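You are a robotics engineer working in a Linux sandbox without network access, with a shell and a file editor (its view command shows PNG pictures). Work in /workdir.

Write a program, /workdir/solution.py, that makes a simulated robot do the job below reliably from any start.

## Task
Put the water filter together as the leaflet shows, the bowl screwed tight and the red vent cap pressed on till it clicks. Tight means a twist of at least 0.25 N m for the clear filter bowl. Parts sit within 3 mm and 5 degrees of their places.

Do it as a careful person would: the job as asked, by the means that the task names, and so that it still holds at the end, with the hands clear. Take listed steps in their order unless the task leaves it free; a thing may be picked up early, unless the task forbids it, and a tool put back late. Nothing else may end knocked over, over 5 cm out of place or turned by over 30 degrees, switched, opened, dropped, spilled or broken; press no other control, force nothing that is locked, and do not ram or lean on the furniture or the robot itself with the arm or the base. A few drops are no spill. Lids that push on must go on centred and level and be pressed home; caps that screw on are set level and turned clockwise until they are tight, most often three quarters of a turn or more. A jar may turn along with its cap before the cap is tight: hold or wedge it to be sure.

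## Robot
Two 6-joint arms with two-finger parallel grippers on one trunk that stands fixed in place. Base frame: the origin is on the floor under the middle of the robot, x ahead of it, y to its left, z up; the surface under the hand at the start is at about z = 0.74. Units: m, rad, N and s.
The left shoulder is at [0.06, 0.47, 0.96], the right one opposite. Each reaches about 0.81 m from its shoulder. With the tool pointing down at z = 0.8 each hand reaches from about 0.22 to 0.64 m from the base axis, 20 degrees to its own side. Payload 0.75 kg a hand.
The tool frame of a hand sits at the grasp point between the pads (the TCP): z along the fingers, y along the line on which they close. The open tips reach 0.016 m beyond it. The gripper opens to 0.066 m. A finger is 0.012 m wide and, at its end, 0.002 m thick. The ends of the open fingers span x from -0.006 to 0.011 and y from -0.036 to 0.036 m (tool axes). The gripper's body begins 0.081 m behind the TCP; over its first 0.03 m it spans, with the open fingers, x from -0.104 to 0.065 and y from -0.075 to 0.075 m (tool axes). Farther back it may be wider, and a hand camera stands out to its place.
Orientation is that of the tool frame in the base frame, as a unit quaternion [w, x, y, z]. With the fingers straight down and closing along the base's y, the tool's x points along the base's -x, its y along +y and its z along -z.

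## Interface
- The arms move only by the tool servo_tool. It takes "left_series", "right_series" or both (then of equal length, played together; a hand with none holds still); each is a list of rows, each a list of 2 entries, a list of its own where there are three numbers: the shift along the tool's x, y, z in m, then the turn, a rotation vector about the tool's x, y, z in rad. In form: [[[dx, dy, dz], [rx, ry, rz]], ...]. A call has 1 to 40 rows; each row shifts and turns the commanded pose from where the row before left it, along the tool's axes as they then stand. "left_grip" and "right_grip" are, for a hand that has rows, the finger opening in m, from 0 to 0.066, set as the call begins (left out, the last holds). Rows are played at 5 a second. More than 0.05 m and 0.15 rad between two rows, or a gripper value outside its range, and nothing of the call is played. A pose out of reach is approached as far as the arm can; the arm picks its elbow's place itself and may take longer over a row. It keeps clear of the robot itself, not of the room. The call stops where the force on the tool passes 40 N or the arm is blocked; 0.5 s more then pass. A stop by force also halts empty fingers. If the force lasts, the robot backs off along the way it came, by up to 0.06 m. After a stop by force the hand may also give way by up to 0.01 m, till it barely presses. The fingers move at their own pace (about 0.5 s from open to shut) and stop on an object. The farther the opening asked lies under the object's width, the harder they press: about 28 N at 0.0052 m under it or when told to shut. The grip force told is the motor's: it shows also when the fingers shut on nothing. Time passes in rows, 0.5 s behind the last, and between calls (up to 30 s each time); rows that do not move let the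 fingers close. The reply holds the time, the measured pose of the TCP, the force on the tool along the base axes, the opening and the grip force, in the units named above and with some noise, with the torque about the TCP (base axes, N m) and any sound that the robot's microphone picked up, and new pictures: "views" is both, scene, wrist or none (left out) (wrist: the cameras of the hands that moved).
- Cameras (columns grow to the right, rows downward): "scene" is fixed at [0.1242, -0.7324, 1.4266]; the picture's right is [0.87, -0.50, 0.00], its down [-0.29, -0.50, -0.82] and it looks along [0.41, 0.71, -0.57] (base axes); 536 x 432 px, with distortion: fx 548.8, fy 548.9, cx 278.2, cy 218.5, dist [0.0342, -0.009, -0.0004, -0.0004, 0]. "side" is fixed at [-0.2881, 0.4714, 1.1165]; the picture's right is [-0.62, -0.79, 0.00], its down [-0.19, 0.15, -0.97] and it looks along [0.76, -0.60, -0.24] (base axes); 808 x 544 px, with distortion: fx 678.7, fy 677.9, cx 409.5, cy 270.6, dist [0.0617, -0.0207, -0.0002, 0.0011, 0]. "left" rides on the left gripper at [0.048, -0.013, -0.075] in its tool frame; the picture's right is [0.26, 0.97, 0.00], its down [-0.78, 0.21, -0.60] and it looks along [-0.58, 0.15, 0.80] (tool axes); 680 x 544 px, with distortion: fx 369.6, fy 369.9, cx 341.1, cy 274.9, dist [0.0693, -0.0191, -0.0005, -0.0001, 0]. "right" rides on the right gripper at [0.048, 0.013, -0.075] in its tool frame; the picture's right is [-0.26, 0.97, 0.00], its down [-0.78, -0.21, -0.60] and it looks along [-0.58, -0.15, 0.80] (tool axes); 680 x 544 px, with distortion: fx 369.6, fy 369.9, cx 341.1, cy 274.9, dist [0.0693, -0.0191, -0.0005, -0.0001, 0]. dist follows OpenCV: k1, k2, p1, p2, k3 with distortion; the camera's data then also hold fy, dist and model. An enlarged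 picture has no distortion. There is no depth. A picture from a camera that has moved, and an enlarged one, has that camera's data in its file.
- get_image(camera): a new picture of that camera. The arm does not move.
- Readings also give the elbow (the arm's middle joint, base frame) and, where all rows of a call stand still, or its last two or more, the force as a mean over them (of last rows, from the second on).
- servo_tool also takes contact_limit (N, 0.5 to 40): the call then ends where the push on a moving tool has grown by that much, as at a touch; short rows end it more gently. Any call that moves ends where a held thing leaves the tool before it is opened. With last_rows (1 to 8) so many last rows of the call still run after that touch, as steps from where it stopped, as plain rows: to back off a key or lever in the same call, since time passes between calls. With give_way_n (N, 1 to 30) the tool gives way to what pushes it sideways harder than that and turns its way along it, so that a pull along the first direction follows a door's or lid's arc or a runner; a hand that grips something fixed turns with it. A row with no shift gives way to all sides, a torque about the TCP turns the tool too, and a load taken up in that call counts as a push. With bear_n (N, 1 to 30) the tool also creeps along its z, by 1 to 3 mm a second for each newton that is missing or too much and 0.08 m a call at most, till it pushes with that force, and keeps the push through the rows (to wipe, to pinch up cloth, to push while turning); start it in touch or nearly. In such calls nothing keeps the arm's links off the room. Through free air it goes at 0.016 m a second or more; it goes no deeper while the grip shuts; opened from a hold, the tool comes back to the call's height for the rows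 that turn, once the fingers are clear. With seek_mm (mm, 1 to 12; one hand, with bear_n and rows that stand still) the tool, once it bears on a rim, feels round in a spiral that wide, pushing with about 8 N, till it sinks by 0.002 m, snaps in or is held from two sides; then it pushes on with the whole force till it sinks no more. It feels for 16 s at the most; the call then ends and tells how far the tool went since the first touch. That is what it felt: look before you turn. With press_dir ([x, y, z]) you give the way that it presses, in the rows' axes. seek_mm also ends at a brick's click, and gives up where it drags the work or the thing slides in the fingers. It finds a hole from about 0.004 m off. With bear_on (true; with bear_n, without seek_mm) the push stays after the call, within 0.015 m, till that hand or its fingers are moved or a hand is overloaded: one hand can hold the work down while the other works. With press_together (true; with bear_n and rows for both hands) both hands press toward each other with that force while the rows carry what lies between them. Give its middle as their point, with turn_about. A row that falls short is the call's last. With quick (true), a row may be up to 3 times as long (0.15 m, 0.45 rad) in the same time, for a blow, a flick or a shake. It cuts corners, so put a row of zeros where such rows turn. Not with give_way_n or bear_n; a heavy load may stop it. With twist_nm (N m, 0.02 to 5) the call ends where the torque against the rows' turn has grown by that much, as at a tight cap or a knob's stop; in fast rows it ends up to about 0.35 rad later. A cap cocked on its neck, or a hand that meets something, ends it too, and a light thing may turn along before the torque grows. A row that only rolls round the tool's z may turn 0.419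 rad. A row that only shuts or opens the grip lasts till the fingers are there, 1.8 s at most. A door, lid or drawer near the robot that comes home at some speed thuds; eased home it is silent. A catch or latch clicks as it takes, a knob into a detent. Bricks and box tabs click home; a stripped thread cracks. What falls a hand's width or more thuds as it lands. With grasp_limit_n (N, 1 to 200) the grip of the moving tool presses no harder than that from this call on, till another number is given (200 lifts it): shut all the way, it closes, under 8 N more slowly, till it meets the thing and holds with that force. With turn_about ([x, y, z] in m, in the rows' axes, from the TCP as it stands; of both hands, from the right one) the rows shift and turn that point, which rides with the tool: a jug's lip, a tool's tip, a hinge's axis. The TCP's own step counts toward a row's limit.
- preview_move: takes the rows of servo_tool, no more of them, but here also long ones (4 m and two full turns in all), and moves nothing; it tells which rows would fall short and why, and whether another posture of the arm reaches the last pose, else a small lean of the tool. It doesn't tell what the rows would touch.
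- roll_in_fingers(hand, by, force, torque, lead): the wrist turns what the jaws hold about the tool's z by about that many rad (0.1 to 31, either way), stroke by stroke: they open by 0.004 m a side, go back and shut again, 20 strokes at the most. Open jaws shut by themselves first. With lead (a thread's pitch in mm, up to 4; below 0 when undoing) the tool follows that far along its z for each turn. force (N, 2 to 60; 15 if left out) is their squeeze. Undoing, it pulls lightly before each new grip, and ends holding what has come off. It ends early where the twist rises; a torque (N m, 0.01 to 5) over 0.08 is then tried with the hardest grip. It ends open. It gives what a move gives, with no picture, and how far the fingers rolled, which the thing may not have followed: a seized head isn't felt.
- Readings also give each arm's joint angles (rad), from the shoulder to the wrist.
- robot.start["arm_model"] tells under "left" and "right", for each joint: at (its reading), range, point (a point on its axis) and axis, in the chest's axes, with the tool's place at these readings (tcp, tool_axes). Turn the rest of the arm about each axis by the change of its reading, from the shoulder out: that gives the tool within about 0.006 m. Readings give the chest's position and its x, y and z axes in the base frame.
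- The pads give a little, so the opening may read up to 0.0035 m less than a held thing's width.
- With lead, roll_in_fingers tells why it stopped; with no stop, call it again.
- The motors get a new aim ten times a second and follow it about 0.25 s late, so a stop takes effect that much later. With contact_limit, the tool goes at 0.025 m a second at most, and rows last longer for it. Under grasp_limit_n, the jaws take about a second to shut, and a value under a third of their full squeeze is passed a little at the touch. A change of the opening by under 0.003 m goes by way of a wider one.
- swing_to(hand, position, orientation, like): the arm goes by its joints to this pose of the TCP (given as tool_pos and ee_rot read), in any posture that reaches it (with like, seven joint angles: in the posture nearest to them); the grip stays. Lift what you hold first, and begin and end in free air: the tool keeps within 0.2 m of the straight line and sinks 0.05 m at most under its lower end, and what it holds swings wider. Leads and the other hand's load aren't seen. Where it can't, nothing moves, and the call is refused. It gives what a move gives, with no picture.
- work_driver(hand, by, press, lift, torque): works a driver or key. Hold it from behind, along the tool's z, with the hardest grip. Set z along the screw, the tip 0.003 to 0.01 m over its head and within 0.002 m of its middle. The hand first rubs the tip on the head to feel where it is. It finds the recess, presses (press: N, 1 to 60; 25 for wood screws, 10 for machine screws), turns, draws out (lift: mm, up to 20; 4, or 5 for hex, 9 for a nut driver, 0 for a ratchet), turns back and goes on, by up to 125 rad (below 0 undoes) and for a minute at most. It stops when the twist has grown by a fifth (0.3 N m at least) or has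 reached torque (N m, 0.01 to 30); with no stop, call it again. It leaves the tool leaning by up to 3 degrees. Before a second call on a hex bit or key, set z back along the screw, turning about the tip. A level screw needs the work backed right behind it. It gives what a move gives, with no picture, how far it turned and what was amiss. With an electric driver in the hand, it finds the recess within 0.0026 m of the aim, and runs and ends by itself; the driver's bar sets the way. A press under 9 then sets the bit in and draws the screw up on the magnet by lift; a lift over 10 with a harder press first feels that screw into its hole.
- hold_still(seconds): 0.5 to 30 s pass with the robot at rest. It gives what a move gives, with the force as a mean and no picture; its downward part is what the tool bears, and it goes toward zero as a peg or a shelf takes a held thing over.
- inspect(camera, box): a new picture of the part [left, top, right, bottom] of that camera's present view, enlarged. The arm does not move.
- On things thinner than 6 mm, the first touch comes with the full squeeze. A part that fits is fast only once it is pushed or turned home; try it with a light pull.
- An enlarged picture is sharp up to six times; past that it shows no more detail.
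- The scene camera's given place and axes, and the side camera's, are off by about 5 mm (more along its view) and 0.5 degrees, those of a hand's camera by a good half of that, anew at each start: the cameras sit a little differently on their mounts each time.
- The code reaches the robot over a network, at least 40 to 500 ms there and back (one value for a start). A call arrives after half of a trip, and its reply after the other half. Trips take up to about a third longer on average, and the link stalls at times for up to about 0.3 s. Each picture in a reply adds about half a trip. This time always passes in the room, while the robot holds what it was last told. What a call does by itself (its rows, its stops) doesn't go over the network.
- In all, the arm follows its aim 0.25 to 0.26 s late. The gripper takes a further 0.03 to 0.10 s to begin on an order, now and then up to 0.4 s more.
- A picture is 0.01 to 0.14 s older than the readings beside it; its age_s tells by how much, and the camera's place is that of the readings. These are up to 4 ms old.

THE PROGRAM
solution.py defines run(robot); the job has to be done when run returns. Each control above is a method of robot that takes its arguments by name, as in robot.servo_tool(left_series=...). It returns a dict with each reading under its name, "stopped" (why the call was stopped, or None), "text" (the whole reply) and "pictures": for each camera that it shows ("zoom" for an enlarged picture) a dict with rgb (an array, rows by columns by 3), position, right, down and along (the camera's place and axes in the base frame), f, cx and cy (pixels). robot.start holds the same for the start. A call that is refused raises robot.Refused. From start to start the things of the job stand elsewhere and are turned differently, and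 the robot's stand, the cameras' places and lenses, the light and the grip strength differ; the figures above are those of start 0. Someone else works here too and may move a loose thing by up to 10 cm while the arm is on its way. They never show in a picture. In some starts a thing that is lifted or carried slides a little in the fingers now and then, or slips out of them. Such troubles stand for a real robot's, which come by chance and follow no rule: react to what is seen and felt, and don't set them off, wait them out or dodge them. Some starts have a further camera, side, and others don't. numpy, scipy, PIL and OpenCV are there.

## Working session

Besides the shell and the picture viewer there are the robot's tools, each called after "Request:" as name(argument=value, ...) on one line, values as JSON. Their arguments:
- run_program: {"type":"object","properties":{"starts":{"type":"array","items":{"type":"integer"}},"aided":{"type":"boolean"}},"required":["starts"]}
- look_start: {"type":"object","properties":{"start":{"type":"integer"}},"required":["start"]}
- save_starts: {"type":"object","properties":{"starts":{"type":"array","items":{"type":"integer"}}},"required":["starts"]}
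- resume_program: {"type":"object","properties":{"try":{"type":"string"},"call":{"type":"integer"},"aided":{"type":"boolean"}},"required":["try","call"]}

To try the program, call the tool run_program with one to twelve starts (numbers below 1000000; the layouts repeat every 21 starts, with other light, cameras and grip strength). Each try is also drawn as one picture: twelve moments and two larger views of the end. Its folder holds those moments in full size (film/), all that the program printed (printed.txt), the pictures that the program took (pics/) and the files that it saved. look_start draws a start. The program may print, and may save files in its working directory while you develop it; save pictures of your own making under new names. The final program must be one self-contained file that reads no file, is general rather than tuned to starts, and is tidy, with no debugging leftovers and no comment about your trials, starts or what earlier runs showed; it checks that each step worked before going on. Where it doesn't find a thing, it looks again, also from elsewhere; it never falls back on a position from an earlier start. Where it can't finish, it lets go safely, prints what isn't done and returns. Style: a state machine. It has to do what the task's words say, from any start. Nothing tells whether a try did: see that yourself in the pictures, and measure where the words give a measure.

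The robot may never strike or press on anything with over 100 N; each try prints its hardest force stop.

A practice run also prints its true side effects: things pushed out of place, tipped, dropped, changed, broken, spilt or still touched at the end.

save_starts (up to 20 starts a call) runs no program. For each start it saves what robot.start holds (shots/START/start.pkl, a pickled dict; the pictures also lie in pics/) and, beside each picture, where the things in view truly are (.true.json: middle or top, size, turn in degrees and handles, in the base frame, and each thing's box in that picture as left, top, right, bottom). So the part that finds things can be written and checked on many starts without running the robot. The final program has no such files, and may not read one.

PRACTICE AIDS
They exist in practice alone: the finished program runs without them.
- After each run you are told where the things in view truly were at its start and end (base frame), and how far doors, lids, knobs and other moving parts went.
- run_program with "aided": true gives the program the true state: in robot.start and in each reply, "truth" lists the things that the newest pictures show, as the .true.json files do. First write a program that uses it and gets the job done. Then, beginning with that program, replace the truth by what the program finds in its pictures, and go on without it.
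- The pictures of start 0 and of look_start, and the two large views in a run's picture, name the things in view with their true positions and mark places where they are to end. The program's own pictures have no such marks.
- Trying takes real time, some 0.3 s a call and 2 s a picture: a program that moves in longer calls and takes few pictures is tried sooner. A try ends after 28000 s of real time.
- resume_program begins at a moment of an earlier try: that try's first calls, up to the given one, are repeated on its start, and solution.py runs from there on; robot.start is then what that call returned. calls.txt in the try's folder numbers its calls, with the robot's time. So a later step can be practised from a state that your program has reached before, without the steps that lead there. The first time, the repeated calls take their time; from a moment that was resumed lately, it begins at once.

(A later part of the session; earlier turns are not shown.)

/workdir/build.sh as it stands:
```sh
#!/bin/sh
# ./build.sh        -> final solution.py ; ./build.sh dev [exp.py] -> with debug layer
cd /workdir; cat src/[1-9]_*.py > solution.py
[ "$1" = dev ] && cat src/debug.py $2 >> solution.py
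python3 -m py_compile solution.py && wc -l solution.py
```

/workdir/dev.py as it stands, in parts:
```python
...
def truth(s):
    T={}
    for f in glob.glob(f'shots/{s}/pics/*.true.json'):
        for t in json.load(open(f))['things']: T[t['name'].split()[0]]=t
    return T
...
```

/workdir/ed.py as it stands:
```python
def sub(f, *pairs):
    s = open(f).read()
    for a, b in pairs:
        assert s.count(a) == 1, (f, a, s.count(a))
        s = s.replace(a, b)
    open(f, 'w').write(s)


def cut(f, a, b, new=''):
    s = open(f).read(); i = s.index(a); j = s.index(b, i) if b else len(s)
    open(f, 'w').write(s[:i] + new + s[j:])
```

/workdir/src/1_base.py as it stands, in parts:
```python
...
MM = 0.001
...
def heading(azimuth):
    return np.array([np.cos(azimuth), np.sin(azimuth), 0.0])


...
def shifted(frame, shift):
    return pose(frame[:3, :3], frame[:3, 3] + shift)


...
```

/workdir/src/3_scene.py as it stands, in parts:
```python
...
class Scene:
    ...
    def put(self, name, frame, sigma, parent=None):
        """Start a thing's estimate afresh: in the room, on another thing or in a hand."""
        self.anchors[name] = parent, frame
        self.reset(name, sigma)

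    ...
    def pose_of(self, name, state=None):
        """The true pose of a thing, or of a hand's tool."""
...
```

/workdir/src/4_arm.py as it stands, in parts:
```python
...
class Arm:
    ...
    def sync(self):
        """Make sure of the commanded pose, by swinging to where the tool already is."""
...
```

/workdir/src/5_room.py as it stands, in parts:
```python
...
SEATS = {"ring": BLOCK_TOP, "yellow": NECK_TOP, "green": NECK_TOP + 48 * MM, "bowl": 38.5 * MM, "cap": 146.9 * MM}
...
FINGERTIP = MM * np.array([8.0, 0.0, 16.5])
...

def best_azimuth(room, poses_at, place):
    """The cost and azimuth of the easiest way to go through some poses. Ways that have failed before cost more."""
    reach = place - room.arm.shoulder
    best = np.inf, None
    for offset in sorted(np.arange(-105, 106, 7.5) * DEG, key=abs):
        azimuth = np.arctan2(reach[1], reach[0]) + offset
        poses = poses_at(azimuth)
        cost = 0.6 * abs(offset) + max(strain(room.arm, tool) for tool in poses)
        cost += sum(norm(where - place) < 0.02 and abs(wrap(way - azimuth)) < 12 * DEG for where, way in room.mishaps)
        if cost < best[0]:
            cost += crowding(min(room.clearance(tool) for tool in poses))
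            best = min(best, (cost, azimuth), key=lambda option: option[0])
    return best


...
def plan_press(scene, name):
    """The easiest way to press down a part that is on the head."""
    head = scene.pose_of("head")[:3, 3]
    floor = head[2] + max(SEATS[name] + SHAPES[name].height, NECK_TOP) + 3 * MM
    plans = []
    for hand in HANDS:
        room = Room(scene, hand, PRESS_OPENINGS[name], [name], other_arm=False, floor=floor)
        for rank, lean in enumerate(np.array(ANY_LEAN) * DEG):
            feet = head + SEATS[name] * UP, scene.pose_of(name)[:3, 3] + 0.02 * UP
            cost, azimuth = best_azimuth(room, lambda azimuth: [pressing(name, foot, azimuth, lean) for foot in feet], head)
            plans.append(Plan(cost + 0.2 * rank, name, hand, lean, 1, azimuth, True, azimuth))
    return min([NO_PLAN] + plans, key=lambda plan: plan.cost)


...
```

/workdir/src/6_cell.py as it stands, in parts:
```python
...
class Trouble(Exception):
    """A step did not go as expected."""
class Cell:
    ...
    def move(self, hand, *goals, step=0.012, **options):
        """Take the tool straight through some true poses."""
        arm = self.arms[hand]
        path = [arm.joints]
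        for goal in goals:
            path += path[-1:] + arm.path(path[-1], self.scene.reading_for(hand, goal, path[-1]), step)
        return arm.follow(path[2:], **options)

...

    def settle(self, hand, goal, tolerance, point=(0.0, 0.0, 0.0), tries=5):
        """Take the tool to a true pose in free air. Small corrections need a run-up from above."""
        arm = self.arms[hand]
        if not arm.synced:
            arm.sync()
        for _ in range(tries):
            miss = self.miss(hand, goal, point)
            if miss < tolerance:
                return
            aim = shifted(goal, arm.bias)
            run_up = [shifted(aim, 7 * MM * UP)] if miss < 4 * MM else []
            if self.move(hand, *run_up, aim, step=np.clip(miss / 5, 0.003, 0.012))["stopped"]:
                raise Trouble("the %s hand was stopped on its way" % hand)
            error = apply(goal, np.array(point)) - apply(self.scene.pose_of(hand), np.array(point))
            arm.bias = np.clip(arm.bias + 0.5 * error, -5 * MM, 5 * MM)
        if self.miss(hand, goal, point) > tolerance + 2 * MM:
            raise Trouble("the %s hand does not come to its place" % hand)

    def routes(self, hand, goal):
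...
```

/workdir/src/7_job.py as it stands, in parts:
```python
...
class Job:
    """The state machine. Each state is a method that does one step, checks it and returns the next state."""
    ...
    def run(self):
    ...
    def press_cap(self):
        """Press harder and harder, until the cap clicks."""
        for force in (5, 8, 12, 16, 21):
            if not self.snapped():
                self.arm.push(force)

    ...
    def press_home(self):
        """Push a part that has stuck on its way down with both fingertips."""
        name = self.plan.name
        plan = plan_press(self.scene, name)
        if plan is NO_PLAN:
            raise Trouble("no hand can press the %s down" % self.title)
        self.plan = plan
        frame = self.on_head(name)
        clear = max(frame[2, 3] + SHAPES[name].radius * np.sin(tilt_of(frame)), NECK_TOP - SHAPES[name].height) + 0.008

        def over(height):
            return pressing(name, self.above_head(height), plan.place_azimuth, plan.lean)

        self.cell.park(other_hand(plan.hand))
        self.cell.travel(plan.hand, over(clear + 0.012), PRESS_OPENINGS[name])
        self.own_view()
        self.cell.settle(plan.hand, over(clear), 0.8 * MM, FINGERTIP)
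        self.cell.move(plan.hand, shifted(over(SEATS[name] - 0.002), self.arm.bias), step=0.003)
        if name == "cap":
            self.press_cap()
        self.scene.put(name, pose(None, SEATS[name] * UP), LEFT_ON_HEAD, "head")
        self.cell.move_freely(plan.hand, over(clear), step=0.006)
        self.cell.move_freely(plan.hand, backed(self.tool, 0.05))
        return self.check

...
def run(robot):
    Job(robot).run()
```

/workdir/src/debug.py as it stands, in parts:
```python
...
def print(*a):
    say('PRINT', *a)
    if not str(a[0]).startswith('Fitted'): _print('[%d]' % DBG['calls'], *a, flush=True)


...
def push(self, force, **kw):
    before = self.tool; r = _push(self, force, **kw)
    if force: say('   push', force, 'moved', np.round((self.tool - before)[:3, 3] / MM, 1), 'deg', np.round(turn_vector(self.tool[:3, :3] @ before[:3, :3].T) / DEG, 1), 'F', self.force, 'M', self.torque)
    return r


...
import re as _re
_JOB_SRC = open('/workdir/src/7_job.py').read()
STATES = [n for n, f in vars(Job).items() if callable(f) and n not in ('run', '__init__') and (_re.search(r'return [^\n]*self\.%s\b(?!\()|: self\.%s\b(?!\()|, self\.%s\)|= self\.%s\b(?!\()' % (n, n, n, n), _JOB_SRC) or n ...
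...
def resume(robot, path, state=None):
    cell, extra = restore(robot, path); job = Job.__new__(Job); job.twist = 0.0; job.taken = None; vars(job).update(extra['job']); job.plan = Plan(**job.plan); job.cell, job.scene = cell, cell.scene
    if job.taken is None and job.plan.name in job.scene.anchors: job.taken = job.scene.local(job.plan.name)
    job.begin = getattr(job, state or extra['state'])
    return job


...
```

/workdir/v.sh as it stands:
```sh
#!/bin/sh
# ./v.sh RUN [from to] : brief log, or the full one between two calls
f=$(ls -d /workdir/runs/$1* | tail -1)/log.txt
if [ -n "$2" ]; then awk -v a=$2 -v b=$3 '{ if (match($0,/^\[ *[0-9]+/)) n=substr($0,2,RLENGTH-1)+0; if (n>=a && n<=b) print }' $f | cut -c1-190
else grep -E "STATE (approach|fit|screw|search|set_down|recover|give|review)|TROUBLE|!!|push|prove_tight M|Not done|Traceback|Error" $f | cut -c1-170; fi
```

```bash
cd /workdir && ls runs | tr '\n' ' '; ls runs/025_start0 runs/026_start0 runs/027_start0 2>/dev/null | head -60; python3 - <<'E'
from dev import *
for s in (0,2,21,23):
    T=truth(s); print(s,{k:(v['centre'],v['tilt']) for k,v in T.items() if k in('black',)})
E
```

```text
003_start0 004_start1 005_start1 006_start1 007_start1 008_start1 009_start1 010_start1 011_start1 012_start1 013_start1 014_start1 015_start1 016_start1 016_start4 016_start8 017_start1 017_start14 018_start1 019_start1 020_start1 021_start1 022_start1 023_start1 023_start4 024_start0 024_start2 024_start3 024_start5 024_start6 024_start7 025_start2 026_start2 027_start2 028_start10 028_start11 028_start2 028_start3 028_start7 028_start8 028_start9 029_start3 030_start9 031_start9 032_start9 033_start9 034_start9 035_start9 036_start9 037_start9 038_start10 038_start12 038_start13 038_start14 038_start5 038_start6 0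 {'black': ([0.51, 0.029, 0.744], 0)}
2 {'black': ([0.526, 0.053, 0.744], 0)}
21 {'black': ([0.51, 0.029, 0.744], 0)}
23 {'black': ([0.526, 0.053, 0.744], 0)}
```

View /workdir/start0/pics/000_scene.png

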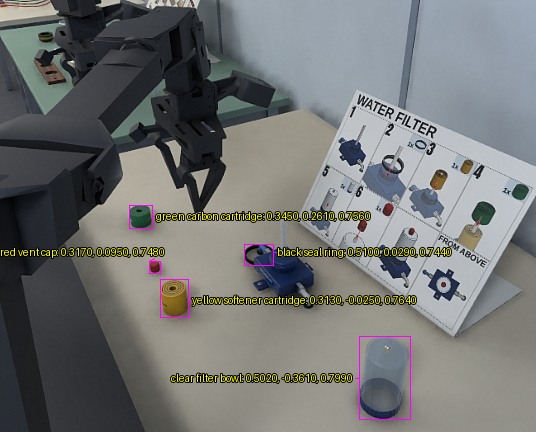

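```bash
cd /workdir && ls runs/025_start2/pics runs/026_start2/pics runs/027_start2/pics runs/028_start2/pics | head -80; cat m.py
```

```text
runs/025_start2/pics:
017_zoom.json
017_zoom.png
018_zoom.json
018_zoom.png
019_zoom.json
019_zoom.png
020_zoom.json
020_zoom.png
024_left.json
024_left.png
026_left.json
026_left.png
029_left.json
029_left.png
031_left.json
031_left.png
033_left.json
033_left.png
036_left.json
036_left.png

runs/026_start2/pics:
021_left.json
021_left.png
023_left.json
023_left.png
026_left.json
026_left.png
028_left.json
028_left.png
031_left.json
031_left.png
033_left.json
033_left.png
036_left.json
036_left.png

runs/027_start2/pics:
021_left.json
021_left.png
023_left.json
023_left.png
026_left.json
026_left.png
028_left.json
028_left.png
031_left.json
031_left.png
033_left.json
033_left.png
036_left.json
036_left.png
038_left.json
038_left.png
039_zoom.json
039_zoom.png
040_zoom.json
040_zoom.png

runs/028_start2/pics:
000_left.json
000_left.png
000_right.json
000_right.png
000_scene.json
000_scene.png
000_side.json
000_side.png
006_left.json
006_left.png
007_right.json
007_right.png
008_zoom.json
008_zoom.png
010_zoom.json
010_zoom.png
011_zoom.json
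011_zoom.png
012_zoom.json
import sys,glob,cv2,numpy as np
from dev import mont
run=sorted(glob.glob('runs/'+sys.argv[1]+'*'))[-1]; fs=[]
for pat in sys.argv[2:]:
    g=sorted(glob.glob(f'{run}/{pat}'))or sorted(glob.glob(f'{run}/d{pat}*.jpg'))
    fs+=g[:1] if '*' not in pat else g
ims=[]
for f in fs:
    im=cv2.imread(f)
    if f.endswith('png') and ('left' in f or 'right' in f): im=im[::-1,::-1].copy()
    k=(680 if len(fs)<=4 else 560 if len(fs)<=9 else 420)/im.shape[1]; im=cv2.resize(im,None,fx=k,fy=k,interpolation=cv2.INTER_AREA)
    cv2.putText(im,f.split('/')[-1],(4,im.shape[0]-6),0,.45,(0,255,255),1); ims.append(im)
cv2.imwrite('tmp/a.png',mont(ims,min(len(ims),2 if len(fs)<=4 else 3 if len(fs)<=9 else 4)))
```

```bash
cd /workdir && python3 m.py 025_start2 'pics/0[12]*zoom.png' && cp tmp/a.png tmp/b.png && python3 m.py 027_start2 'pics/039_zoom.png' 'pics/040_zoom.png' 'pics/033_left.png' 'pics/036_left.png'
```

```text
(no output)
```

View /workdir/tmp/b.png

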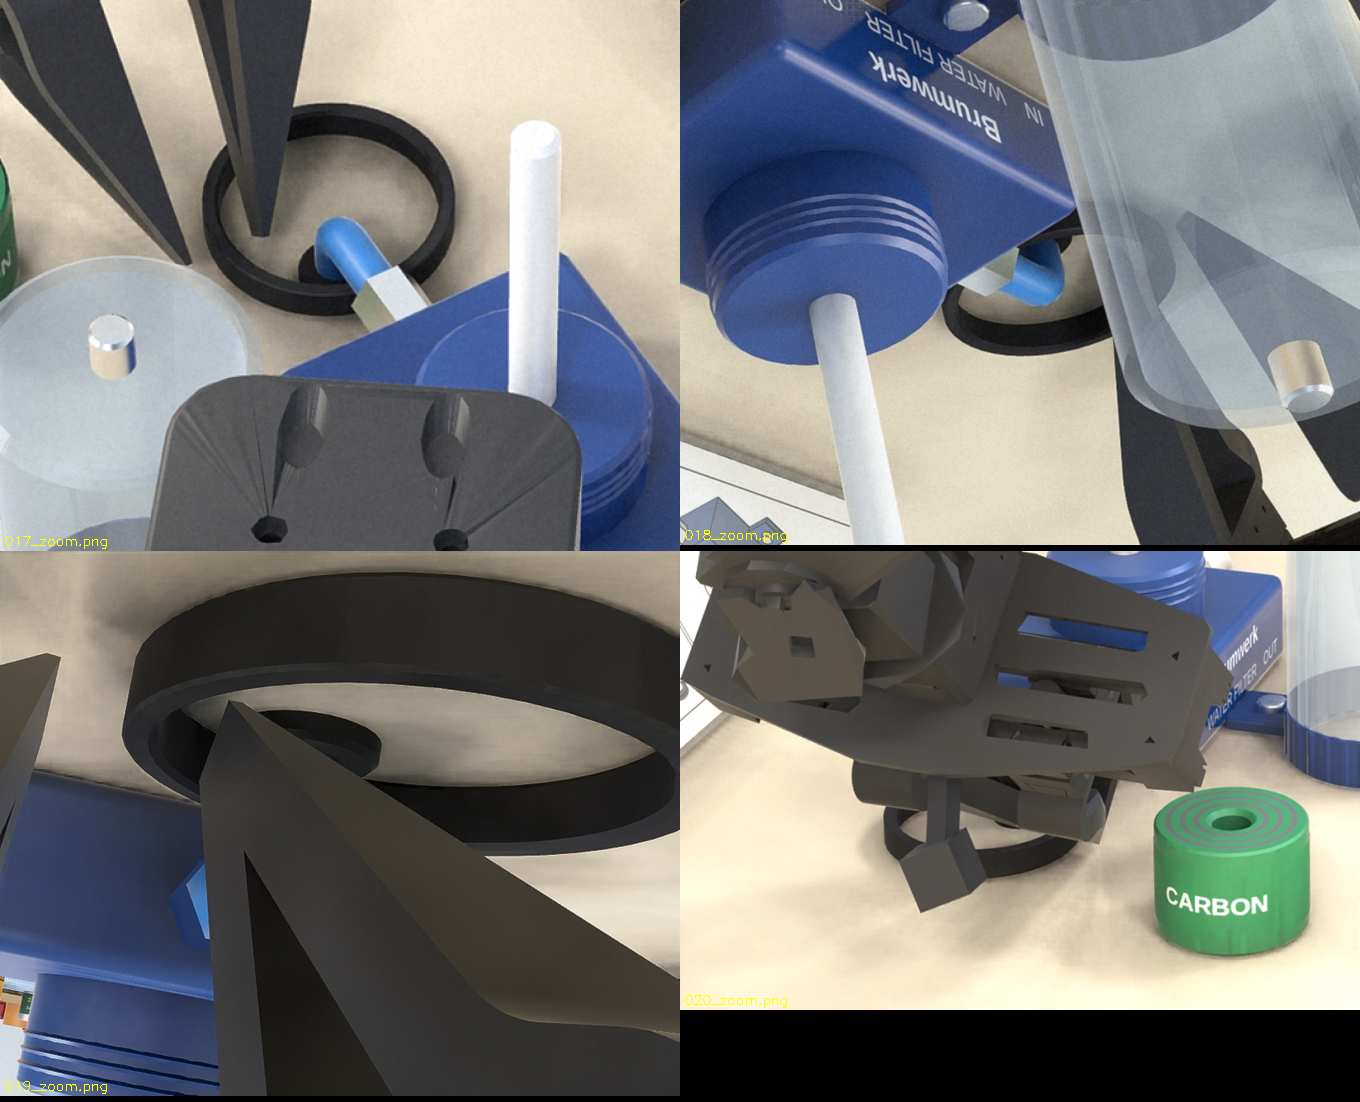

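View /workdir/tmp/a.png

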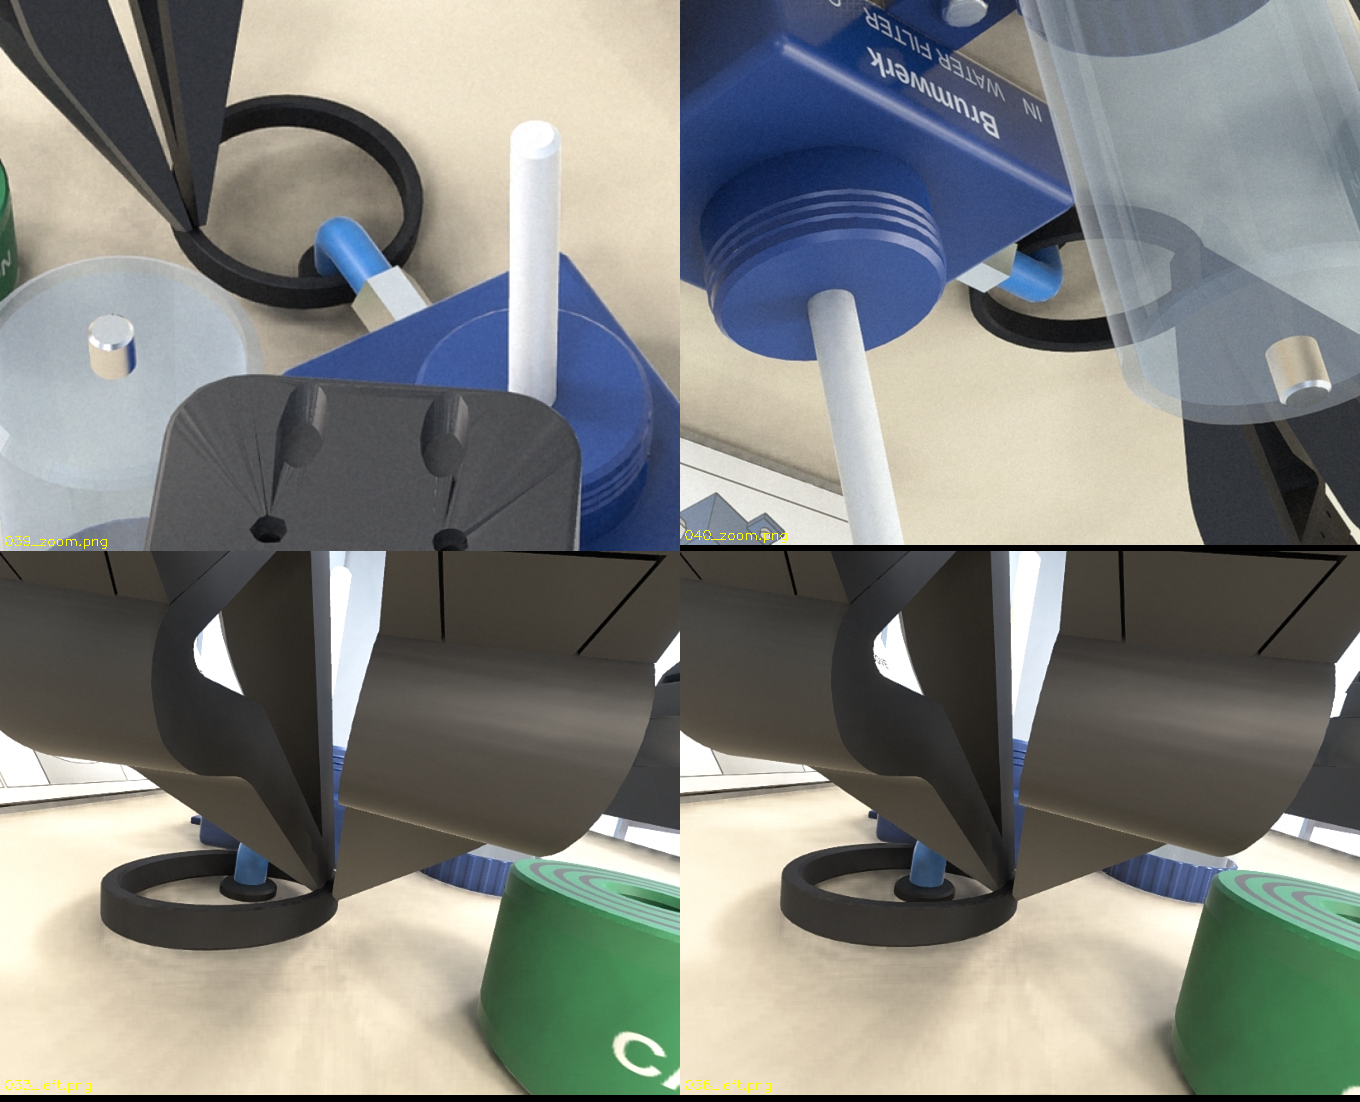

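```bash
cd /workdir && cat > tmp/p.py <<'E'
from ed import *
sub('src/6_cell.py',
('''    def settle(self, hand, goal, tolerance, point=(0.0, 0.0, 0.0), tries=5):
        """Take the tool to a true pose in free air. Small corrections need a run-up from above."""
        arm = self.arms[hand]
        if not arm.synced:
            arm.sync()
        for _ in range(tries):
            miss = self.miss(hand, goal, point)
            if miss < tolerance:
                return
''','''    def settle(self, hand, goal, tolerance, point=(0.0, 0.0, 0.0)):
        """Take the tool to a true pose in free air. Small corrections need a run-up from above."""
        arm = self.arms[hand]
        if not arm.synced:
            arm.sync()
        for leeway in MM * np.array([0.0, 0.0, 0.0, 0.2, 0.4, 0.8, 1.2, 1.6, 2.0, 2.5]):
            miss = self.miss(hand, goal, point)
            if miss < tolerance + leeway:
                return
'''),
('''        if self.miss(hand, goal, point) > tolerance + 2 * MM:
            raise Trouble("the %s hand does not come to its place" % hand)
''','''        raise Trouble("the %s hand does not come to its place" % hand)
'''))
sub('src/5_room.py',
('''def best_azimuth(room, poses_at, place):
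    """The cost and azimuth of the easiest way to go through some poses. Ways that have failed before cost more."""''',
'''def best_azimuth(room, poses_at, place, shunned=np.zeros(3)):
    """The cost and azimuth of the easiest way to go through some poses.

    Ways that have failed before cost more, and so do those along a shunned direction.
    """'''),
('''        cost = 0.6 * abs(offset) + max(''','''        cost = 0.6 * abs(offset) + abs(heading(azimuth) @ shunned) + max('''),
('''    """The easiest way to press down a part that is on the head."""
    head = scene.pose_of("head")[:3, 3]
''','''    """The easiest way to press down a part that is on the head, with a finger on its high side if it is askew."""
    head = scene.pose_of("head")[:3, 3]
    axis = scene.pose_of(name)[:3, 2]
'''),
('''for foot in feet], head)
''','''for foot in feet], head, 25 * axis)
'''))
sub('src/7_job.py',
('''        if name == "cap":
            self.press_cap()
        self.scene.put(''','''        if name == "cap":
            self.press_cap()
        elif self.cell.miss(plan.hand, over(SEATS[name]), FINGERTIP) > 2 * MM:
            self.arm.push(10.0)
            self.cell.move(plan.hand, shifted(over(SEATS[name] - 0.002), self.arm.bias), step=0.003)
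        self.scene.put('''))
E
python3 tmp/p.py && grep -n "tries" src/[1-9]*.py; cat > e22.py <<'E'
def experiment(robot):
    Job.survey = lambda self: None
    resume(robot, '/workdir/runs/038_start6/keep_050_review.pkl').run()
E
./build.sh dev e22.py
```

```text
2256 solution.py
```

Request:
resume_program(try="038_start6", call=50, aided=true)

```text
start 6: the program ran to its end; ended at 151 s after 12 calls; force stops 0; side effects: none; picture: runs/039_start6/film.png
truly, at the start (base frame, m): black seal ring middle [0.471, 0.038, 0.744], turned 12.0 degrees; yellow softener cartridge middle [0.483, -0.198, 0.764], turned -36.0 degrees; green carbon cartridge middle [0.61, -0.226, 0.756], turned -45.0 degrees; clear filter bowl middle [0.553, -0.32, 0.799], turned -118.0 degrees; red vent cap middle [0.51, 0.248, 0.748], turned 70.0 degrees
truly, at the end (base frame, m): black seal ring middle [0.57, -0.1, 0.774], turned -12.0 degrees; yellow softener cartridge middle [0.483, -0.198, 0.764], turned -36.0 degrees; green carbon cartridge middle [0.61, -0.226, 0.756], turned -45.0 degrees; clear filter bowl middle [0.553, -0.32, 0.799], turned -118.0 degrees; red vent cap middle [0.51, 0.248, 0.748], turned 70.0 degrees; leaflet middle [0.809, 0.02, 0.873], turned -107.0 degrees
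```

```bash
cd /workdir && ./v.sh 039 50 130 | grep -v "obs " | cut -c1-190
```

```text
[ 50 128.1] STATE review ring right 
[ 54 128.1]    recognise ring True cpu 2.8
[ 54 128.1]   >> ring est [569.6 -99.4 785.4] tilt 7.9 foot-head [-0.6 -0.  41.4] | true(54) [ 570. -100.  786.] tilt 8 yaw -13.0
[ 54 128.1] STATE press_home ring right 
[ 55 138.9]    mv right to [ 570. -103.  832.] err [-1.3 -0.1 -1.8] deg [-0.  -0.2  0.1] b [0. 0. 0.] F [13  7 -1] M [-0.15  0.19  0.13] op 52.5/0
[ 55 138.9]    travel right q [ 0.47  0.95  0.94  0.61  1.02 -1.28] op 52.5 cpu 0.8
[ 57 142.2]    mv right to [ 570. -102.  820.] err [ 0.3 -0.3  0.7] deg [ 0.1 -0.2  0.3] b [0. 0. 0.] F [10  5 -1] M [-0.11  0.13  0.14] op 52.5/0
[ 58 145.6]    mv right to [ 569. -102.  793.] err [ 0.9 -0.6  3.6] deg [-0.1 -0.3  0.1] b [-0.2  0.1 -0.4] F [4 1 1] M [-0.15  0.23  0.16] op 52.8/0
[ 59 147.6]    mv right to [ 570. -102.  820.] err [ 0.2 -0.7 -0.6] deg [-0.1 -0.5  0.1] b [-0.2  0.1 -0.4] F [13  7 -2] M [-0.15  0.21  0.2 ] op 52.5/0
[ 60 149.9]    mv right to [ 569. -132.  860.] err [-0.5 -0.4 -0.9] deg [-0.3 -0.2 -0.1] b [-0.2  0.1 -0.4] F [6 2 0] M [-0.13  0.11  0.11] op 52.5/0
[ 60 149.9] STATE check ring right 
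[ 62 150.7]   >> ring est [569.8 -99.5 773.4] tilt 0.0 foot-head [ 0.  -0.  29.4] | true(62) [ 570. -100.  774.] tilt 0 yaw -12.0
[ 62 150.7] STATE tick_off ring right 
[ 62 150.7] PRINT Fitted: black seal ring.
```

```bash
cd /workdir && ./build.sh
```

```text
2048 solution.py
```

Request:
run_program(starts=[1002,1003])

```text
start 1002: the program ran to its end; ended at 591 s after 271 calls; force stops 0; side effects: none; picture: runs/040_start1002/film.png
truly, at the start (base frame, m): black seal ring middle [0.573, -0.159, 0.744], turned -58.0 degrees; yellow softener cartridge middle [0.409, -0.288, 0.764], turned 6.0 degrees; green carbon cartridge middle [0.441, 0.009, 0.756], turned -85.0 degrees; clear filter bowl middle [0.472, -0.191, 0.799], turned 100.0 degrees; red vent cap middle [0.493, 0.228, 0.748], turned -134.0 degrees
truly, at the end (base frame, m): black seal ring middle [0.52, -0.05, 0.774], turned -107.0 degrees; yellow softener cartridge middle [0.521, -0.049, 0.817], turned 53.0 degrees; green carbon cartridge middle [0.52, -0.05, 0.857], turned -64.0 degrees; clear filter bowl middle [0.52, -0.05, 0.838], turned 121.0 degrees; red vent cap middle [0.52, -0.05, 0.896], turned -153.0 degrees
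Setback: the black seal ring is not where it was.
Fitted: black seal ring.
Fitted: yellow softener cartridge.
Fitted: green carbon cartridge.
Fitted: clear filter bowl.
Fitted: red vent cap.
The filter is put together.

start 1003: the program ran to its end; ended at 371 s after 169 calls; force stops 0; side effects: none; picture: runs/040_start1003/film.png
truly, at the start (base frame, m): black seal ring middle [0.461, 0.327, 0.744], turned -18.0 degrees; yellow softener cartridge middle [0.427, -0.107, 0.764], turned 137.0 degrees; green carbon cartridge middle [0.468, 0.158, 0.756], turned 179.0 degrees; clear filter bowl middle [0.432, 0.074, 0.799], turned -21.0 degrees; red vent cap middle [0.496, 0.227, 0.748], turned -68.0 degrees
truly, at the end (base frame, m): black seal ring middle [0.52, 0.05, 0.774], turned -81.0 degrees; yellow softener cartridge middle [0.427, -0.107, 0.764], turned 137.0 degrees; green carbon cartridge middle [0.468, 0.158, 0.756], turned 179.0 degrees; clear filter bowl middle [0.432, 0.074, 0.799], turned -21.0 degrees; red vent cap middle [0.496, 0.227, 0.748], turned -68.0 degrees
Fitted: black seal ring.
Setback: the yellow softener cartridge is not where it was.
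Setback: the yellow softener cartridge is not where it was.
Setback: the yellow softener cartridge is not where it was.
Setback: the yellow softener cartridge is not where it was.
Setback: the yellow softener cartridge is not where it was.
Setback: the yellow softener cartridge is not where it was.
Setback: the yellow softener cartridge is not where it was.
Setback: the yellow softener cartridge is not where it was.
Setback: the yellow softener cartridge is not where it was.
Setback: the yellow softener cartridge is not where it was.
Setback: the yellow softener cartridge is not where it was.
Setback: the yellow softener cartridge is not where it was.
Setback: the yellow softener cartridge is not where it was.
Setback: the yellow softener cartridge is not where it was.
Not done: yellow softener cartridge, green carbon cartridge, clear filter bowl, red vent cap.
```

```bash
cd /workdir
ls runs/040_start1003/pics | tr '\n' ' '; cat runs/040_start1003/calls.txt | sed -n '30,70p' | tr '\n' ';'; cat src/2_vision.py
```

```text
000_left.json 000_left.png 000_right.json 000_right.png 000_scene.json 000_scene.png 000_side.json 000_side.png 006_left.json 006_left.png 007_right.json 007_right.png 011_left.json 011_left.png 014_left.json 014_left.png 019_left.json 019_left.png 021_left.json 021_left.png 024_left.json 024_left.png 025_zoom.json 025_zoom.png 032_left.json 032_left.png 033_zoom.json 033_zoom.png 043_left.json 043_left.png 044_zoom.json 044_zoom.png 047_left.json 047_left.png 048_zoom.json 048_zoom.png 053_left.json 053_left.png 054_zoom.json 054_zoom.png 055_scene.json 055_scene.png 056_right.json 056_right.png 057_left.json 057_left.png 058_side.json 058_side.png 062_right.json 062_right.png 067_scene.json 067_scene.png 068_right.json 068_right.png 069_left.json 069_left.png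 070_side.json 070_side.png 073_right.json 073_right.png 078_scene.json 078_scene.png 079_right.json 079_right.png 080_left.json 080_left.png 081_side.json 081_side.png 084_right.json 084_right.png 088_scene.json 088_scene.png 089_right.json 089_right.png 090_left.json 090_left.png 091_side.json 091_side.png 094_right.json 094_right.png 098_scene.json 098_scene.png 099_right.json 099_right.png 100_left.json 100_left.png 101_side.json 101_side.png 104_right.json 104_right.png 108_scene.json 108_scene.png 109_right.json 109_right.png 110_left.json 110_left.png 111_side.json 111_side.png 114_right.json 114_right.png 118_scene.json 118_scene.png 119_right.json 119_right.png 120_left.json 120_left.png 121_side.json 121_side.png 123_right.json 123_right.png 128_scene.json 128_scene.png 129_right.json 129_right.png 130_left.json 130_left.png 131_side.json 131_side.png 133_right.json 133_right.png 138_scene.json 138_scene.png 139_right.json 139_right.png 140_left.json 140_left.png 141_side.json 141_side.png 143_right.json 143_right.png 148_scene.json 148_scene.png 149_right.json 149_right.png 150_left.json 150_left.png 151_side.json 151_side.png 153_right.json 153_right.png 158_scene.json 158_scene.png 159_right.json 159_right.png 160_left.json 160_left.png 161_side.json 161_side.png 163_right.json 163_right.png 168_scene.json 168_scene.png 169_right.json 169_right.png 170_left.json 170_left.png 171_side.json 171_side.png 173_right.json 173_right.png 178_scene.json 178_scene.png 179_right.json 179_right.png 180_left.json 180_left.png 181_side.json 181_side.png 183_right.json 183_right.png 188_scene.json 188_scene.png 189_right.json 189_right.png 190_left.json 190_left.png 191_side.json 191_side.png 193_right.json 193_right.png 30 80.2 s servo_tool;31 83.0 s servo_tool;32 86.0 s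 servo_tool;33 86.8 s servo_tool;34 87.2 s inspect;35 90.9 s servo_tool;36 91.7 s servo_tool;37 92.1 s inspect;38 94.0 s servo_tool;39 94.9 s servo_tool;40 97.3 s servo_tool;41 98.0 s servo_tool;42 98.2 s inspect;43 98.8 s get_image;44 99.6 s servo_tool;45 100.4 s servo_tool;46 100.5 s get_image;47 110.2 s servo_tool;48 113.4 s servo_tool;49 114.2 s servo_tool;50 116.2 s servo_tool;51 117.9 s servo_tool;52 120.9 s servo_tool;53 121.0 s get_image;54 121.8 s servo_tool;55 122.6 s servo_tool;56 122.7 s get_image;57 132.5 s servo_tool;58 133.3 s servo_tool;59 135.3 s servo_tool;60 137.0 s servo_tool;61 140.0 s servo_tool;62 140.1 s get_image;63 140.9 s servo_tool;64 141.7 s servo_tool;65 141.8 s get_image;66 152.3 s servo_tool;67 153.1 s servo_tool;68 155.1 s servo_tool;69 156.9 s servo_tool;70 159.9 s servo_tool;

# ---------------------------------------------------------------- pictures

TABLE_TINT = np.array([0.07, -0.13])
WORK_AREA = (0.22, 0.80, -0.56, 0.56)


def sample(image, pixels):
    grid = np.ascontiguousarray(pixels.reshape(len(pixels), -1, 2), np.float32)
    values = cv2.remap(image, grid, None, cv2.INTER_LINEAR, borderMode=cv2.BORDER_REPLICATE)
    return values.reshape(pixels.shape[:-1] + image.shape[2:])


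def table_grid(step, area=WORK_AREA):
    x, y = np.meshgrid(np.arange(area[0], area[1], step), np.arange(area[2], area[3], step), indexing="ij")
    return np.column_stack([x.ravel(), y.ravel(), np.full(x.size, TABLE_Z)])


class View:
    """A picture with its camera, and the camera's colour cast taken out."""

    def __init__(self, camera, picture, joints=None, cast=None):
        self.camera, self.joints = camera, joints
        self.rgb = np.asarray(picture["rgb"], np.float32)
        self.size = np.array(self.rgb.shape[1::-1])
        u, _, vt = np.linalg.svd(np.column_stack([picture[key] for key in ("right", "down", "along")]))
        self.read_pose = pose(u @ vt, picture["position"])
        self.focal = np.array([picture["f"], picture.get("fy", picture["f"])], float)
        self.centre = np.array([picture["cx"], picture["cy"]], float)
        self.dist = np.asarray(picture.get("dist", np.zeros(5)), float)
        self.white = max(float(np.percentile(self.rgb[::4, ::4].max(2), 80)), 60.0)
        self.maps = {}
        self.cast = np.zeros(2)
        self.cast = self.table_cast() if cast is None else cast

    def table_cast(self):
        pixels = self.pixels(apply(inverse(self.read_pose), table_grid(0.01, (0.28, 0.58, -0.4, 0.4))))
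        colours = sample(self.rgb, pixels)[self.contains(pixels)]
        colours = colours[colours.max(1) > 0.55 * self.white]
        if len(colours) < 50:
            return np.zeros(2)
        return np.clip(np.median(np.column_stack(self.tint(colours)), axis=0) - TABLE_TINT, -0.12, 0.12)

    def pixels(self, points):
        """Project points that are given in the camera's frame."""
        depth = np.maximum(points[..., 2], 0.005)
        x, y = points[..., 0] / depth, points[..., 1] / depth
        k1, k2, p1, p2, k3 = self.dist
        r2 = np.minimum(x * x + y * y, 2.0)
        scale = 1 + r2 * (k1 + r2 * (k2 + r2 * k3))
        u = x * scale + 2 * p1 * x * y + p2 * (r2 + 2 * x * x)
        v = y * scale + p1 * (r2 + 2 * y * y) + 2 * p2 * x * y
        return np.stack([u, v], -1) * self.focal + self.centre

    def contains(self, pixels, margin=0.0):
        return ((pixels >= margin) & (pixels <= self.size - 1 - margin)).all(-1)

    def tint(self, rgb):
        """Red and blue against green, as logarithms."""
        logs = np.log(np.maximum(rgb, 0.0) + 6.0)
        return logs[..., 0] - logs[..., 1] - self.cast[0], logs[..., 2] - logs[..., 1] - self.cast[1]

    def likeness(self, colour, rgb):
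        red, blue = self.tint(rgb)
        light = rgb.max(-1) / self.white
        if colour == "blue":
            return ramp(blue - 0.5 * red, 0.17, 0.31)
        if colour == "yellow":
            return ramp(-blue, 0.35, 0.6) * ramp(red, -0.05, 0.1) * ramp(-red, -0.7, -0.5)
        if colour == "green":
            return ramp(-red - np.maximum(blue, 0), 0.1, 0.25) * ramp(-blue, -0.1, 0.0)
        if colour == "red":
            return ramp(red, 0.36, 0.58) * ramp(blue, -0.7, -0.5)
        if colour == "table":
            return ramp(-np.hypot(red - TABLE_TINT[0], blue - TABLE_TINT[1]), -0.095, -0.05)
        grey = ramp(-np.hypot(red, blue), -0.45, -0.3)
        if colour == "black":
            return ramp(-light, -0.42, -0.3) * grey
        return ramp(light, 0.35, 0.5) * grey

    def colour_map(self, colour):
        if colour not in self.maps:
            smooth = cv2.GaussianBlur(self.rgb, (0, 0), 2.0 if colour == "table" else 0.6)
            self.maps[colour] = self.likeness(colour, smooth).astype(np.float32)
        return self.maps[colour]


@dataclass
class Outline:
    """Samples along the visible outline of a piece, with outward normals and the width of printed stripes."""
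    colour: str
    points: np.ndarray
    pixels: np.ndarray
    normals: np.ndarray
    stripe: float


def hull(points):
    """The convex outline of points in a camera's frame: their order, and their directions."""
    flat = points[:, :2] / np.maximum(points[:, 2:], 0.005)
    order = cv2.convexHull((flat * 1000).astype(np.float32), returnPoints=False)[:, 0]
    return order, flat[order]


def depth_within(polygon, flat):
    edge = np.roll(polygon, -1, 0) - polygon
    length = np.linalg.norm(edge, axis=1)
    real = length > 1e-6
    inward = np.column_stack([-edge[real, 1], edge[real, 0]]) / length[real, None]
    return (flat @ inward.T - (polygon[real] * inward).sum(1)).min(1)


def trace_piece(view, piece, placed):
    order, flat = hull(apply(placed, piece.points))
    order, flat = np.append(order, order[0]), np.vstack([flat, flat[:1]])
    along = np.append(0, np.cumsum(np.linalg.norm(np.diff(flat, axis=0), axis=1))) * view.focal[0]
    count = int(np.clip(along[-1] / 4.0, 30, 300))
    at = (np.arange(count) + 0.5) * along[-1] / count
    index = np.searchsorted(along, at) - 1
    share = (at - along[index]) / (along[index + 1] - along[index])
    step = piece.points[order[index + 1]] - piece.points[order[index]]
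    points = piece.points[order[index]] + share[:, None] * step
    pixels = view.pixels(apply(placed, points))
    tangent = view.pixels(apply(placed, points + 0.01 * step)) - pixels
    tangent /= np.linalg.norm(tangent, axis=1, keepdims=True) + 1e-12
    return points, pixels, tangent[:, ::-1] * ([-1, 1] if piece.hole else [1, -1])


def trace(view, pieces, placed, others=(), masks=()):
    """The visible outlines of pieces. Others are (piece, pose) pairs that may hide them; masks always do."""
    around = [(piece, placed) for piece in pieces] + list(others)
    hulls = [hull(apply(frame, piece.points))[1] for piece, frame in around]
    outlines = []
    for piece in pieces:
        if piece.colour is None or apply(placed, piece.points)[:, 2].min() < 0.01:
            continue
        points, pixels, normals = trace_piece(view, piece, placed)
        seen = apply(placed, points)
        flat = seen[:, :2] / seen[:, 2:]
        keep = view.contains(pixels, 5)
        for mask in masks:
            keep &= depth_within(mask, flat) * view.focal[0] < -3
        for (other, frame), polygon in zip(around, hulls):
            own = other in pieces
            if other is piece or not keep.any():
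                continue
            inside = depth_within(polygon, flat) * view.focal[0]
            if other.hole:
                if piece.hole and own:
                    keep &= inside > 0
            elif other.colour == piece.colour and not (own and piece.hole):
                keep &= inside < -2
            elif other.planes is not None and (own or other.colour != "glass") and (inside > 0).any():
                back = inverse(frame)
                keep &= ~other.hides(back[:3, 3], apply(back, seen))
        if keep.sum() >= 3:
            stripe = 2 * MM * view.focal[0] / seen[:, 2].mean() if piece.colour in ("yellow", "green") else 0.0
            outlines.append(Outline(piece.colour, points[keep], pixels[keep], normals[keep], stripe))
    return outlines


def find_edges(view, outline, reach):
    """For each sample, how far along its normal the colour ends, and how clearly."""
    step = max(0.5, reach / 16)
    stripe = int(outline.stripe / step / 2)
    span = int(reach / step) + int(np.ceil(4.0 / step)) + 2 * stripe + 1
    offsets = np.arange(-span, span + 1) * step
    normals = outline.normals[:, None, None]
    grid = (outline.pixels[:, None, None] + offsets[:, None, None] * normals
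            + np.array([-1.3, 0, 1.3])[:, None] * normals[..., ::-1] * [1, -1])
    kernel = cv2.getGaussianKernel(9, max(0.7 / step, 0.6))
    profile = cv2.sepFilter2D(sample(view.rgb, grid).mean(2), -1, kernel, np.ones(1), borderType=cv2.BORDER_REPLICATE)
    slope = np.linalg.norm(np.gradient(profile, axis=1), axis=2) / step
    gap = max(round(2.5 / step), 1)
    if outline.colour == "glass":
        red, blue = view.tint(profile)
        quality = ramp(np.roll(blue - red, gap, 1) - np.roll(blue - red, -gap, 1), 0.005, 0.04) * slope / (slope + 2)
        quality *= 1 - np.roll(view.likeness("blue", profile), gap, 1)
    elif outline.colour == "steel":
        quality = slope / (slope + 8)
    else:
        like = maximum_filter1d(view.likeness(outline.colour, profile), 2 * stripe + 1, axis=1)
        beyond = np.roll(like, -gap - stripe, 1) * (0.4 if outline.colour == "white" else 1.0)
        quality = np.roll(like, gap + stripe, 1) * (1 - beyond) * slope / (slope + 4)
    quality *= (slope >= np.roll(slope, 1, 1)) & (slope > np.roll(slope, -1, 1)) & (np.abs(offsets) <= reach)
    best = (quality * np.exp(-0.7 * (offsets / reach) ** 2)).argmax(1).clip(1, len(offsets) - 2)
    rows = np.arange(len(best))
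    before, peak, after = (slope[rows, best + k] for k in (-1, 0, 1))
    fraction = 0.5 * (before - after) / np.minimum(before - 2 * peak + after, -1e-6)
    weight = quality[rows, best]
    return offsets[best] + step * fraction.clip(-0.5, 0.5), np.where(weight > 0.2, weight, 0.0)


def best_shift(view, outlines, reach):
    """The shift in the picture that lays the outlines best round their colours."""
    steps = np.linspace(-reach, reach, 2 * int(min(reach / 1.5, 25)) + 1)
    shifts = np.stack(np.meshgrid(steps, steps), -1).reshape(-1, 1, 2)
    gap = max(steps[1] - steps[0], 2.0)
    score = -0.5 * np.linalg.norm(shifts[:, 0], axis=1) / reach
    for outline in outlines:
        if outline.colour not in ("white", "glass", "steel"):
            image = view.colour_map(outline.colour)
            inner = sample(image, outline.pixels - gap * outline.normals + shifts)
            outer = sample(image, outline.pixels + gap * outline.normals + shifts)
            score += (inner * (1 - outer)).sum(1)
    return shifts[score.argmax(), 0]


@dataclass
class Fit:
    change: np.ndarray
    covariance: np.ndarray
    support: float
    count: int
    surprise: float


def slopes(function, at):
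    value = function(at)
    return value, np.stack([(function(at + 1e-6 * e) - value) / 1e-6 for e in np.eye(len(at))], -1)


def fit_outline(view, outlines_at, placed, prior):
    """Refine a body's pose in the camera's frame. The change and its prior are in the body's frame."""
    change = np.zeros(6)
    outlines = outlines_at(placed)
    if sum(len(o.points) for o in outlines) < 12:
        return None
    points = np.concatenate([o.points for o in outlines])
    _, motion = slopes(lambda c: view.pixels(apply(placed @ nudge(c), points)), change)
    mean = motion.mean(0)
    spread = np.sqrt(np.trace(mean @ prior @ mean.T))
    if spread > 2.5:
        shift = best_shift(view, outlines, min(3 * spread + 3, 150))
        change = prior @ mean.T @ np.linalg.solve(mean @ prior @ mean.T + np.eye(2), shift)
    widest = np.sqrt(np.einsum("nij,jk,nik->n", motion, prior, motion).max())
    size = np.ptp(np.concatenate([o.pixels for o in outlines]), axis=0).max()
    first = np.clip(min(2.5 * widest, 0.15 * size), 3, 30)
    information = np.linalg.inv(prior)
    for reach in np.append(np.geomspace(first, 2.5, 3 + int(first / 5)), 2.5):
        outlines = outlines_at(placed @ nudge(change))
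        if not outlines:
            return None
        points, pixels, normals = (np.concatenate([getattr(o, key) for o in outlines])
                                   for key in ("points", "pixels", "normals"))
        offset, weight = np.concatenate([find_edges(view, o, reach) for o in outlines], axis=1)
        edges = pixels + offset[:, None] * normals
        miss, jacobian = slopes(lambda c: ((view.pixels(apply(placed @ nudge(c), points)) - edges) * normals).sum(1), change)
        step = np.zeros(6)
        for scale in np.geomspace(reach, max(reach / 3, 1.0), 6):
            trust = weight / (1 + ((miss + jacobian @ step) / scale) ** 2) ** 2 / scale ** 2
            total = jacobian.T @ (jacobian * trust[:, None]) + information
            step = -np.linalg.solve(total, jacobian.T @ (trust * miss) + information @ change)
        change = change + step
    good = (weight > 0) & (np.abs(miss + jacobian @ step) < 1.3)
    plain = np.concatenate([np.full(len(o.points), o.colour not in ("glass", "steel")) for o in outlines])
    counted = good | plain if plain.sum() >= 12 else np.ones(len(good), bool)
    return Fit(change, np.linalg.inv(total), good.sum() / counted.sum(), int(good.sum()),
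               float(np.sqrt(change @ information @ change)))
```

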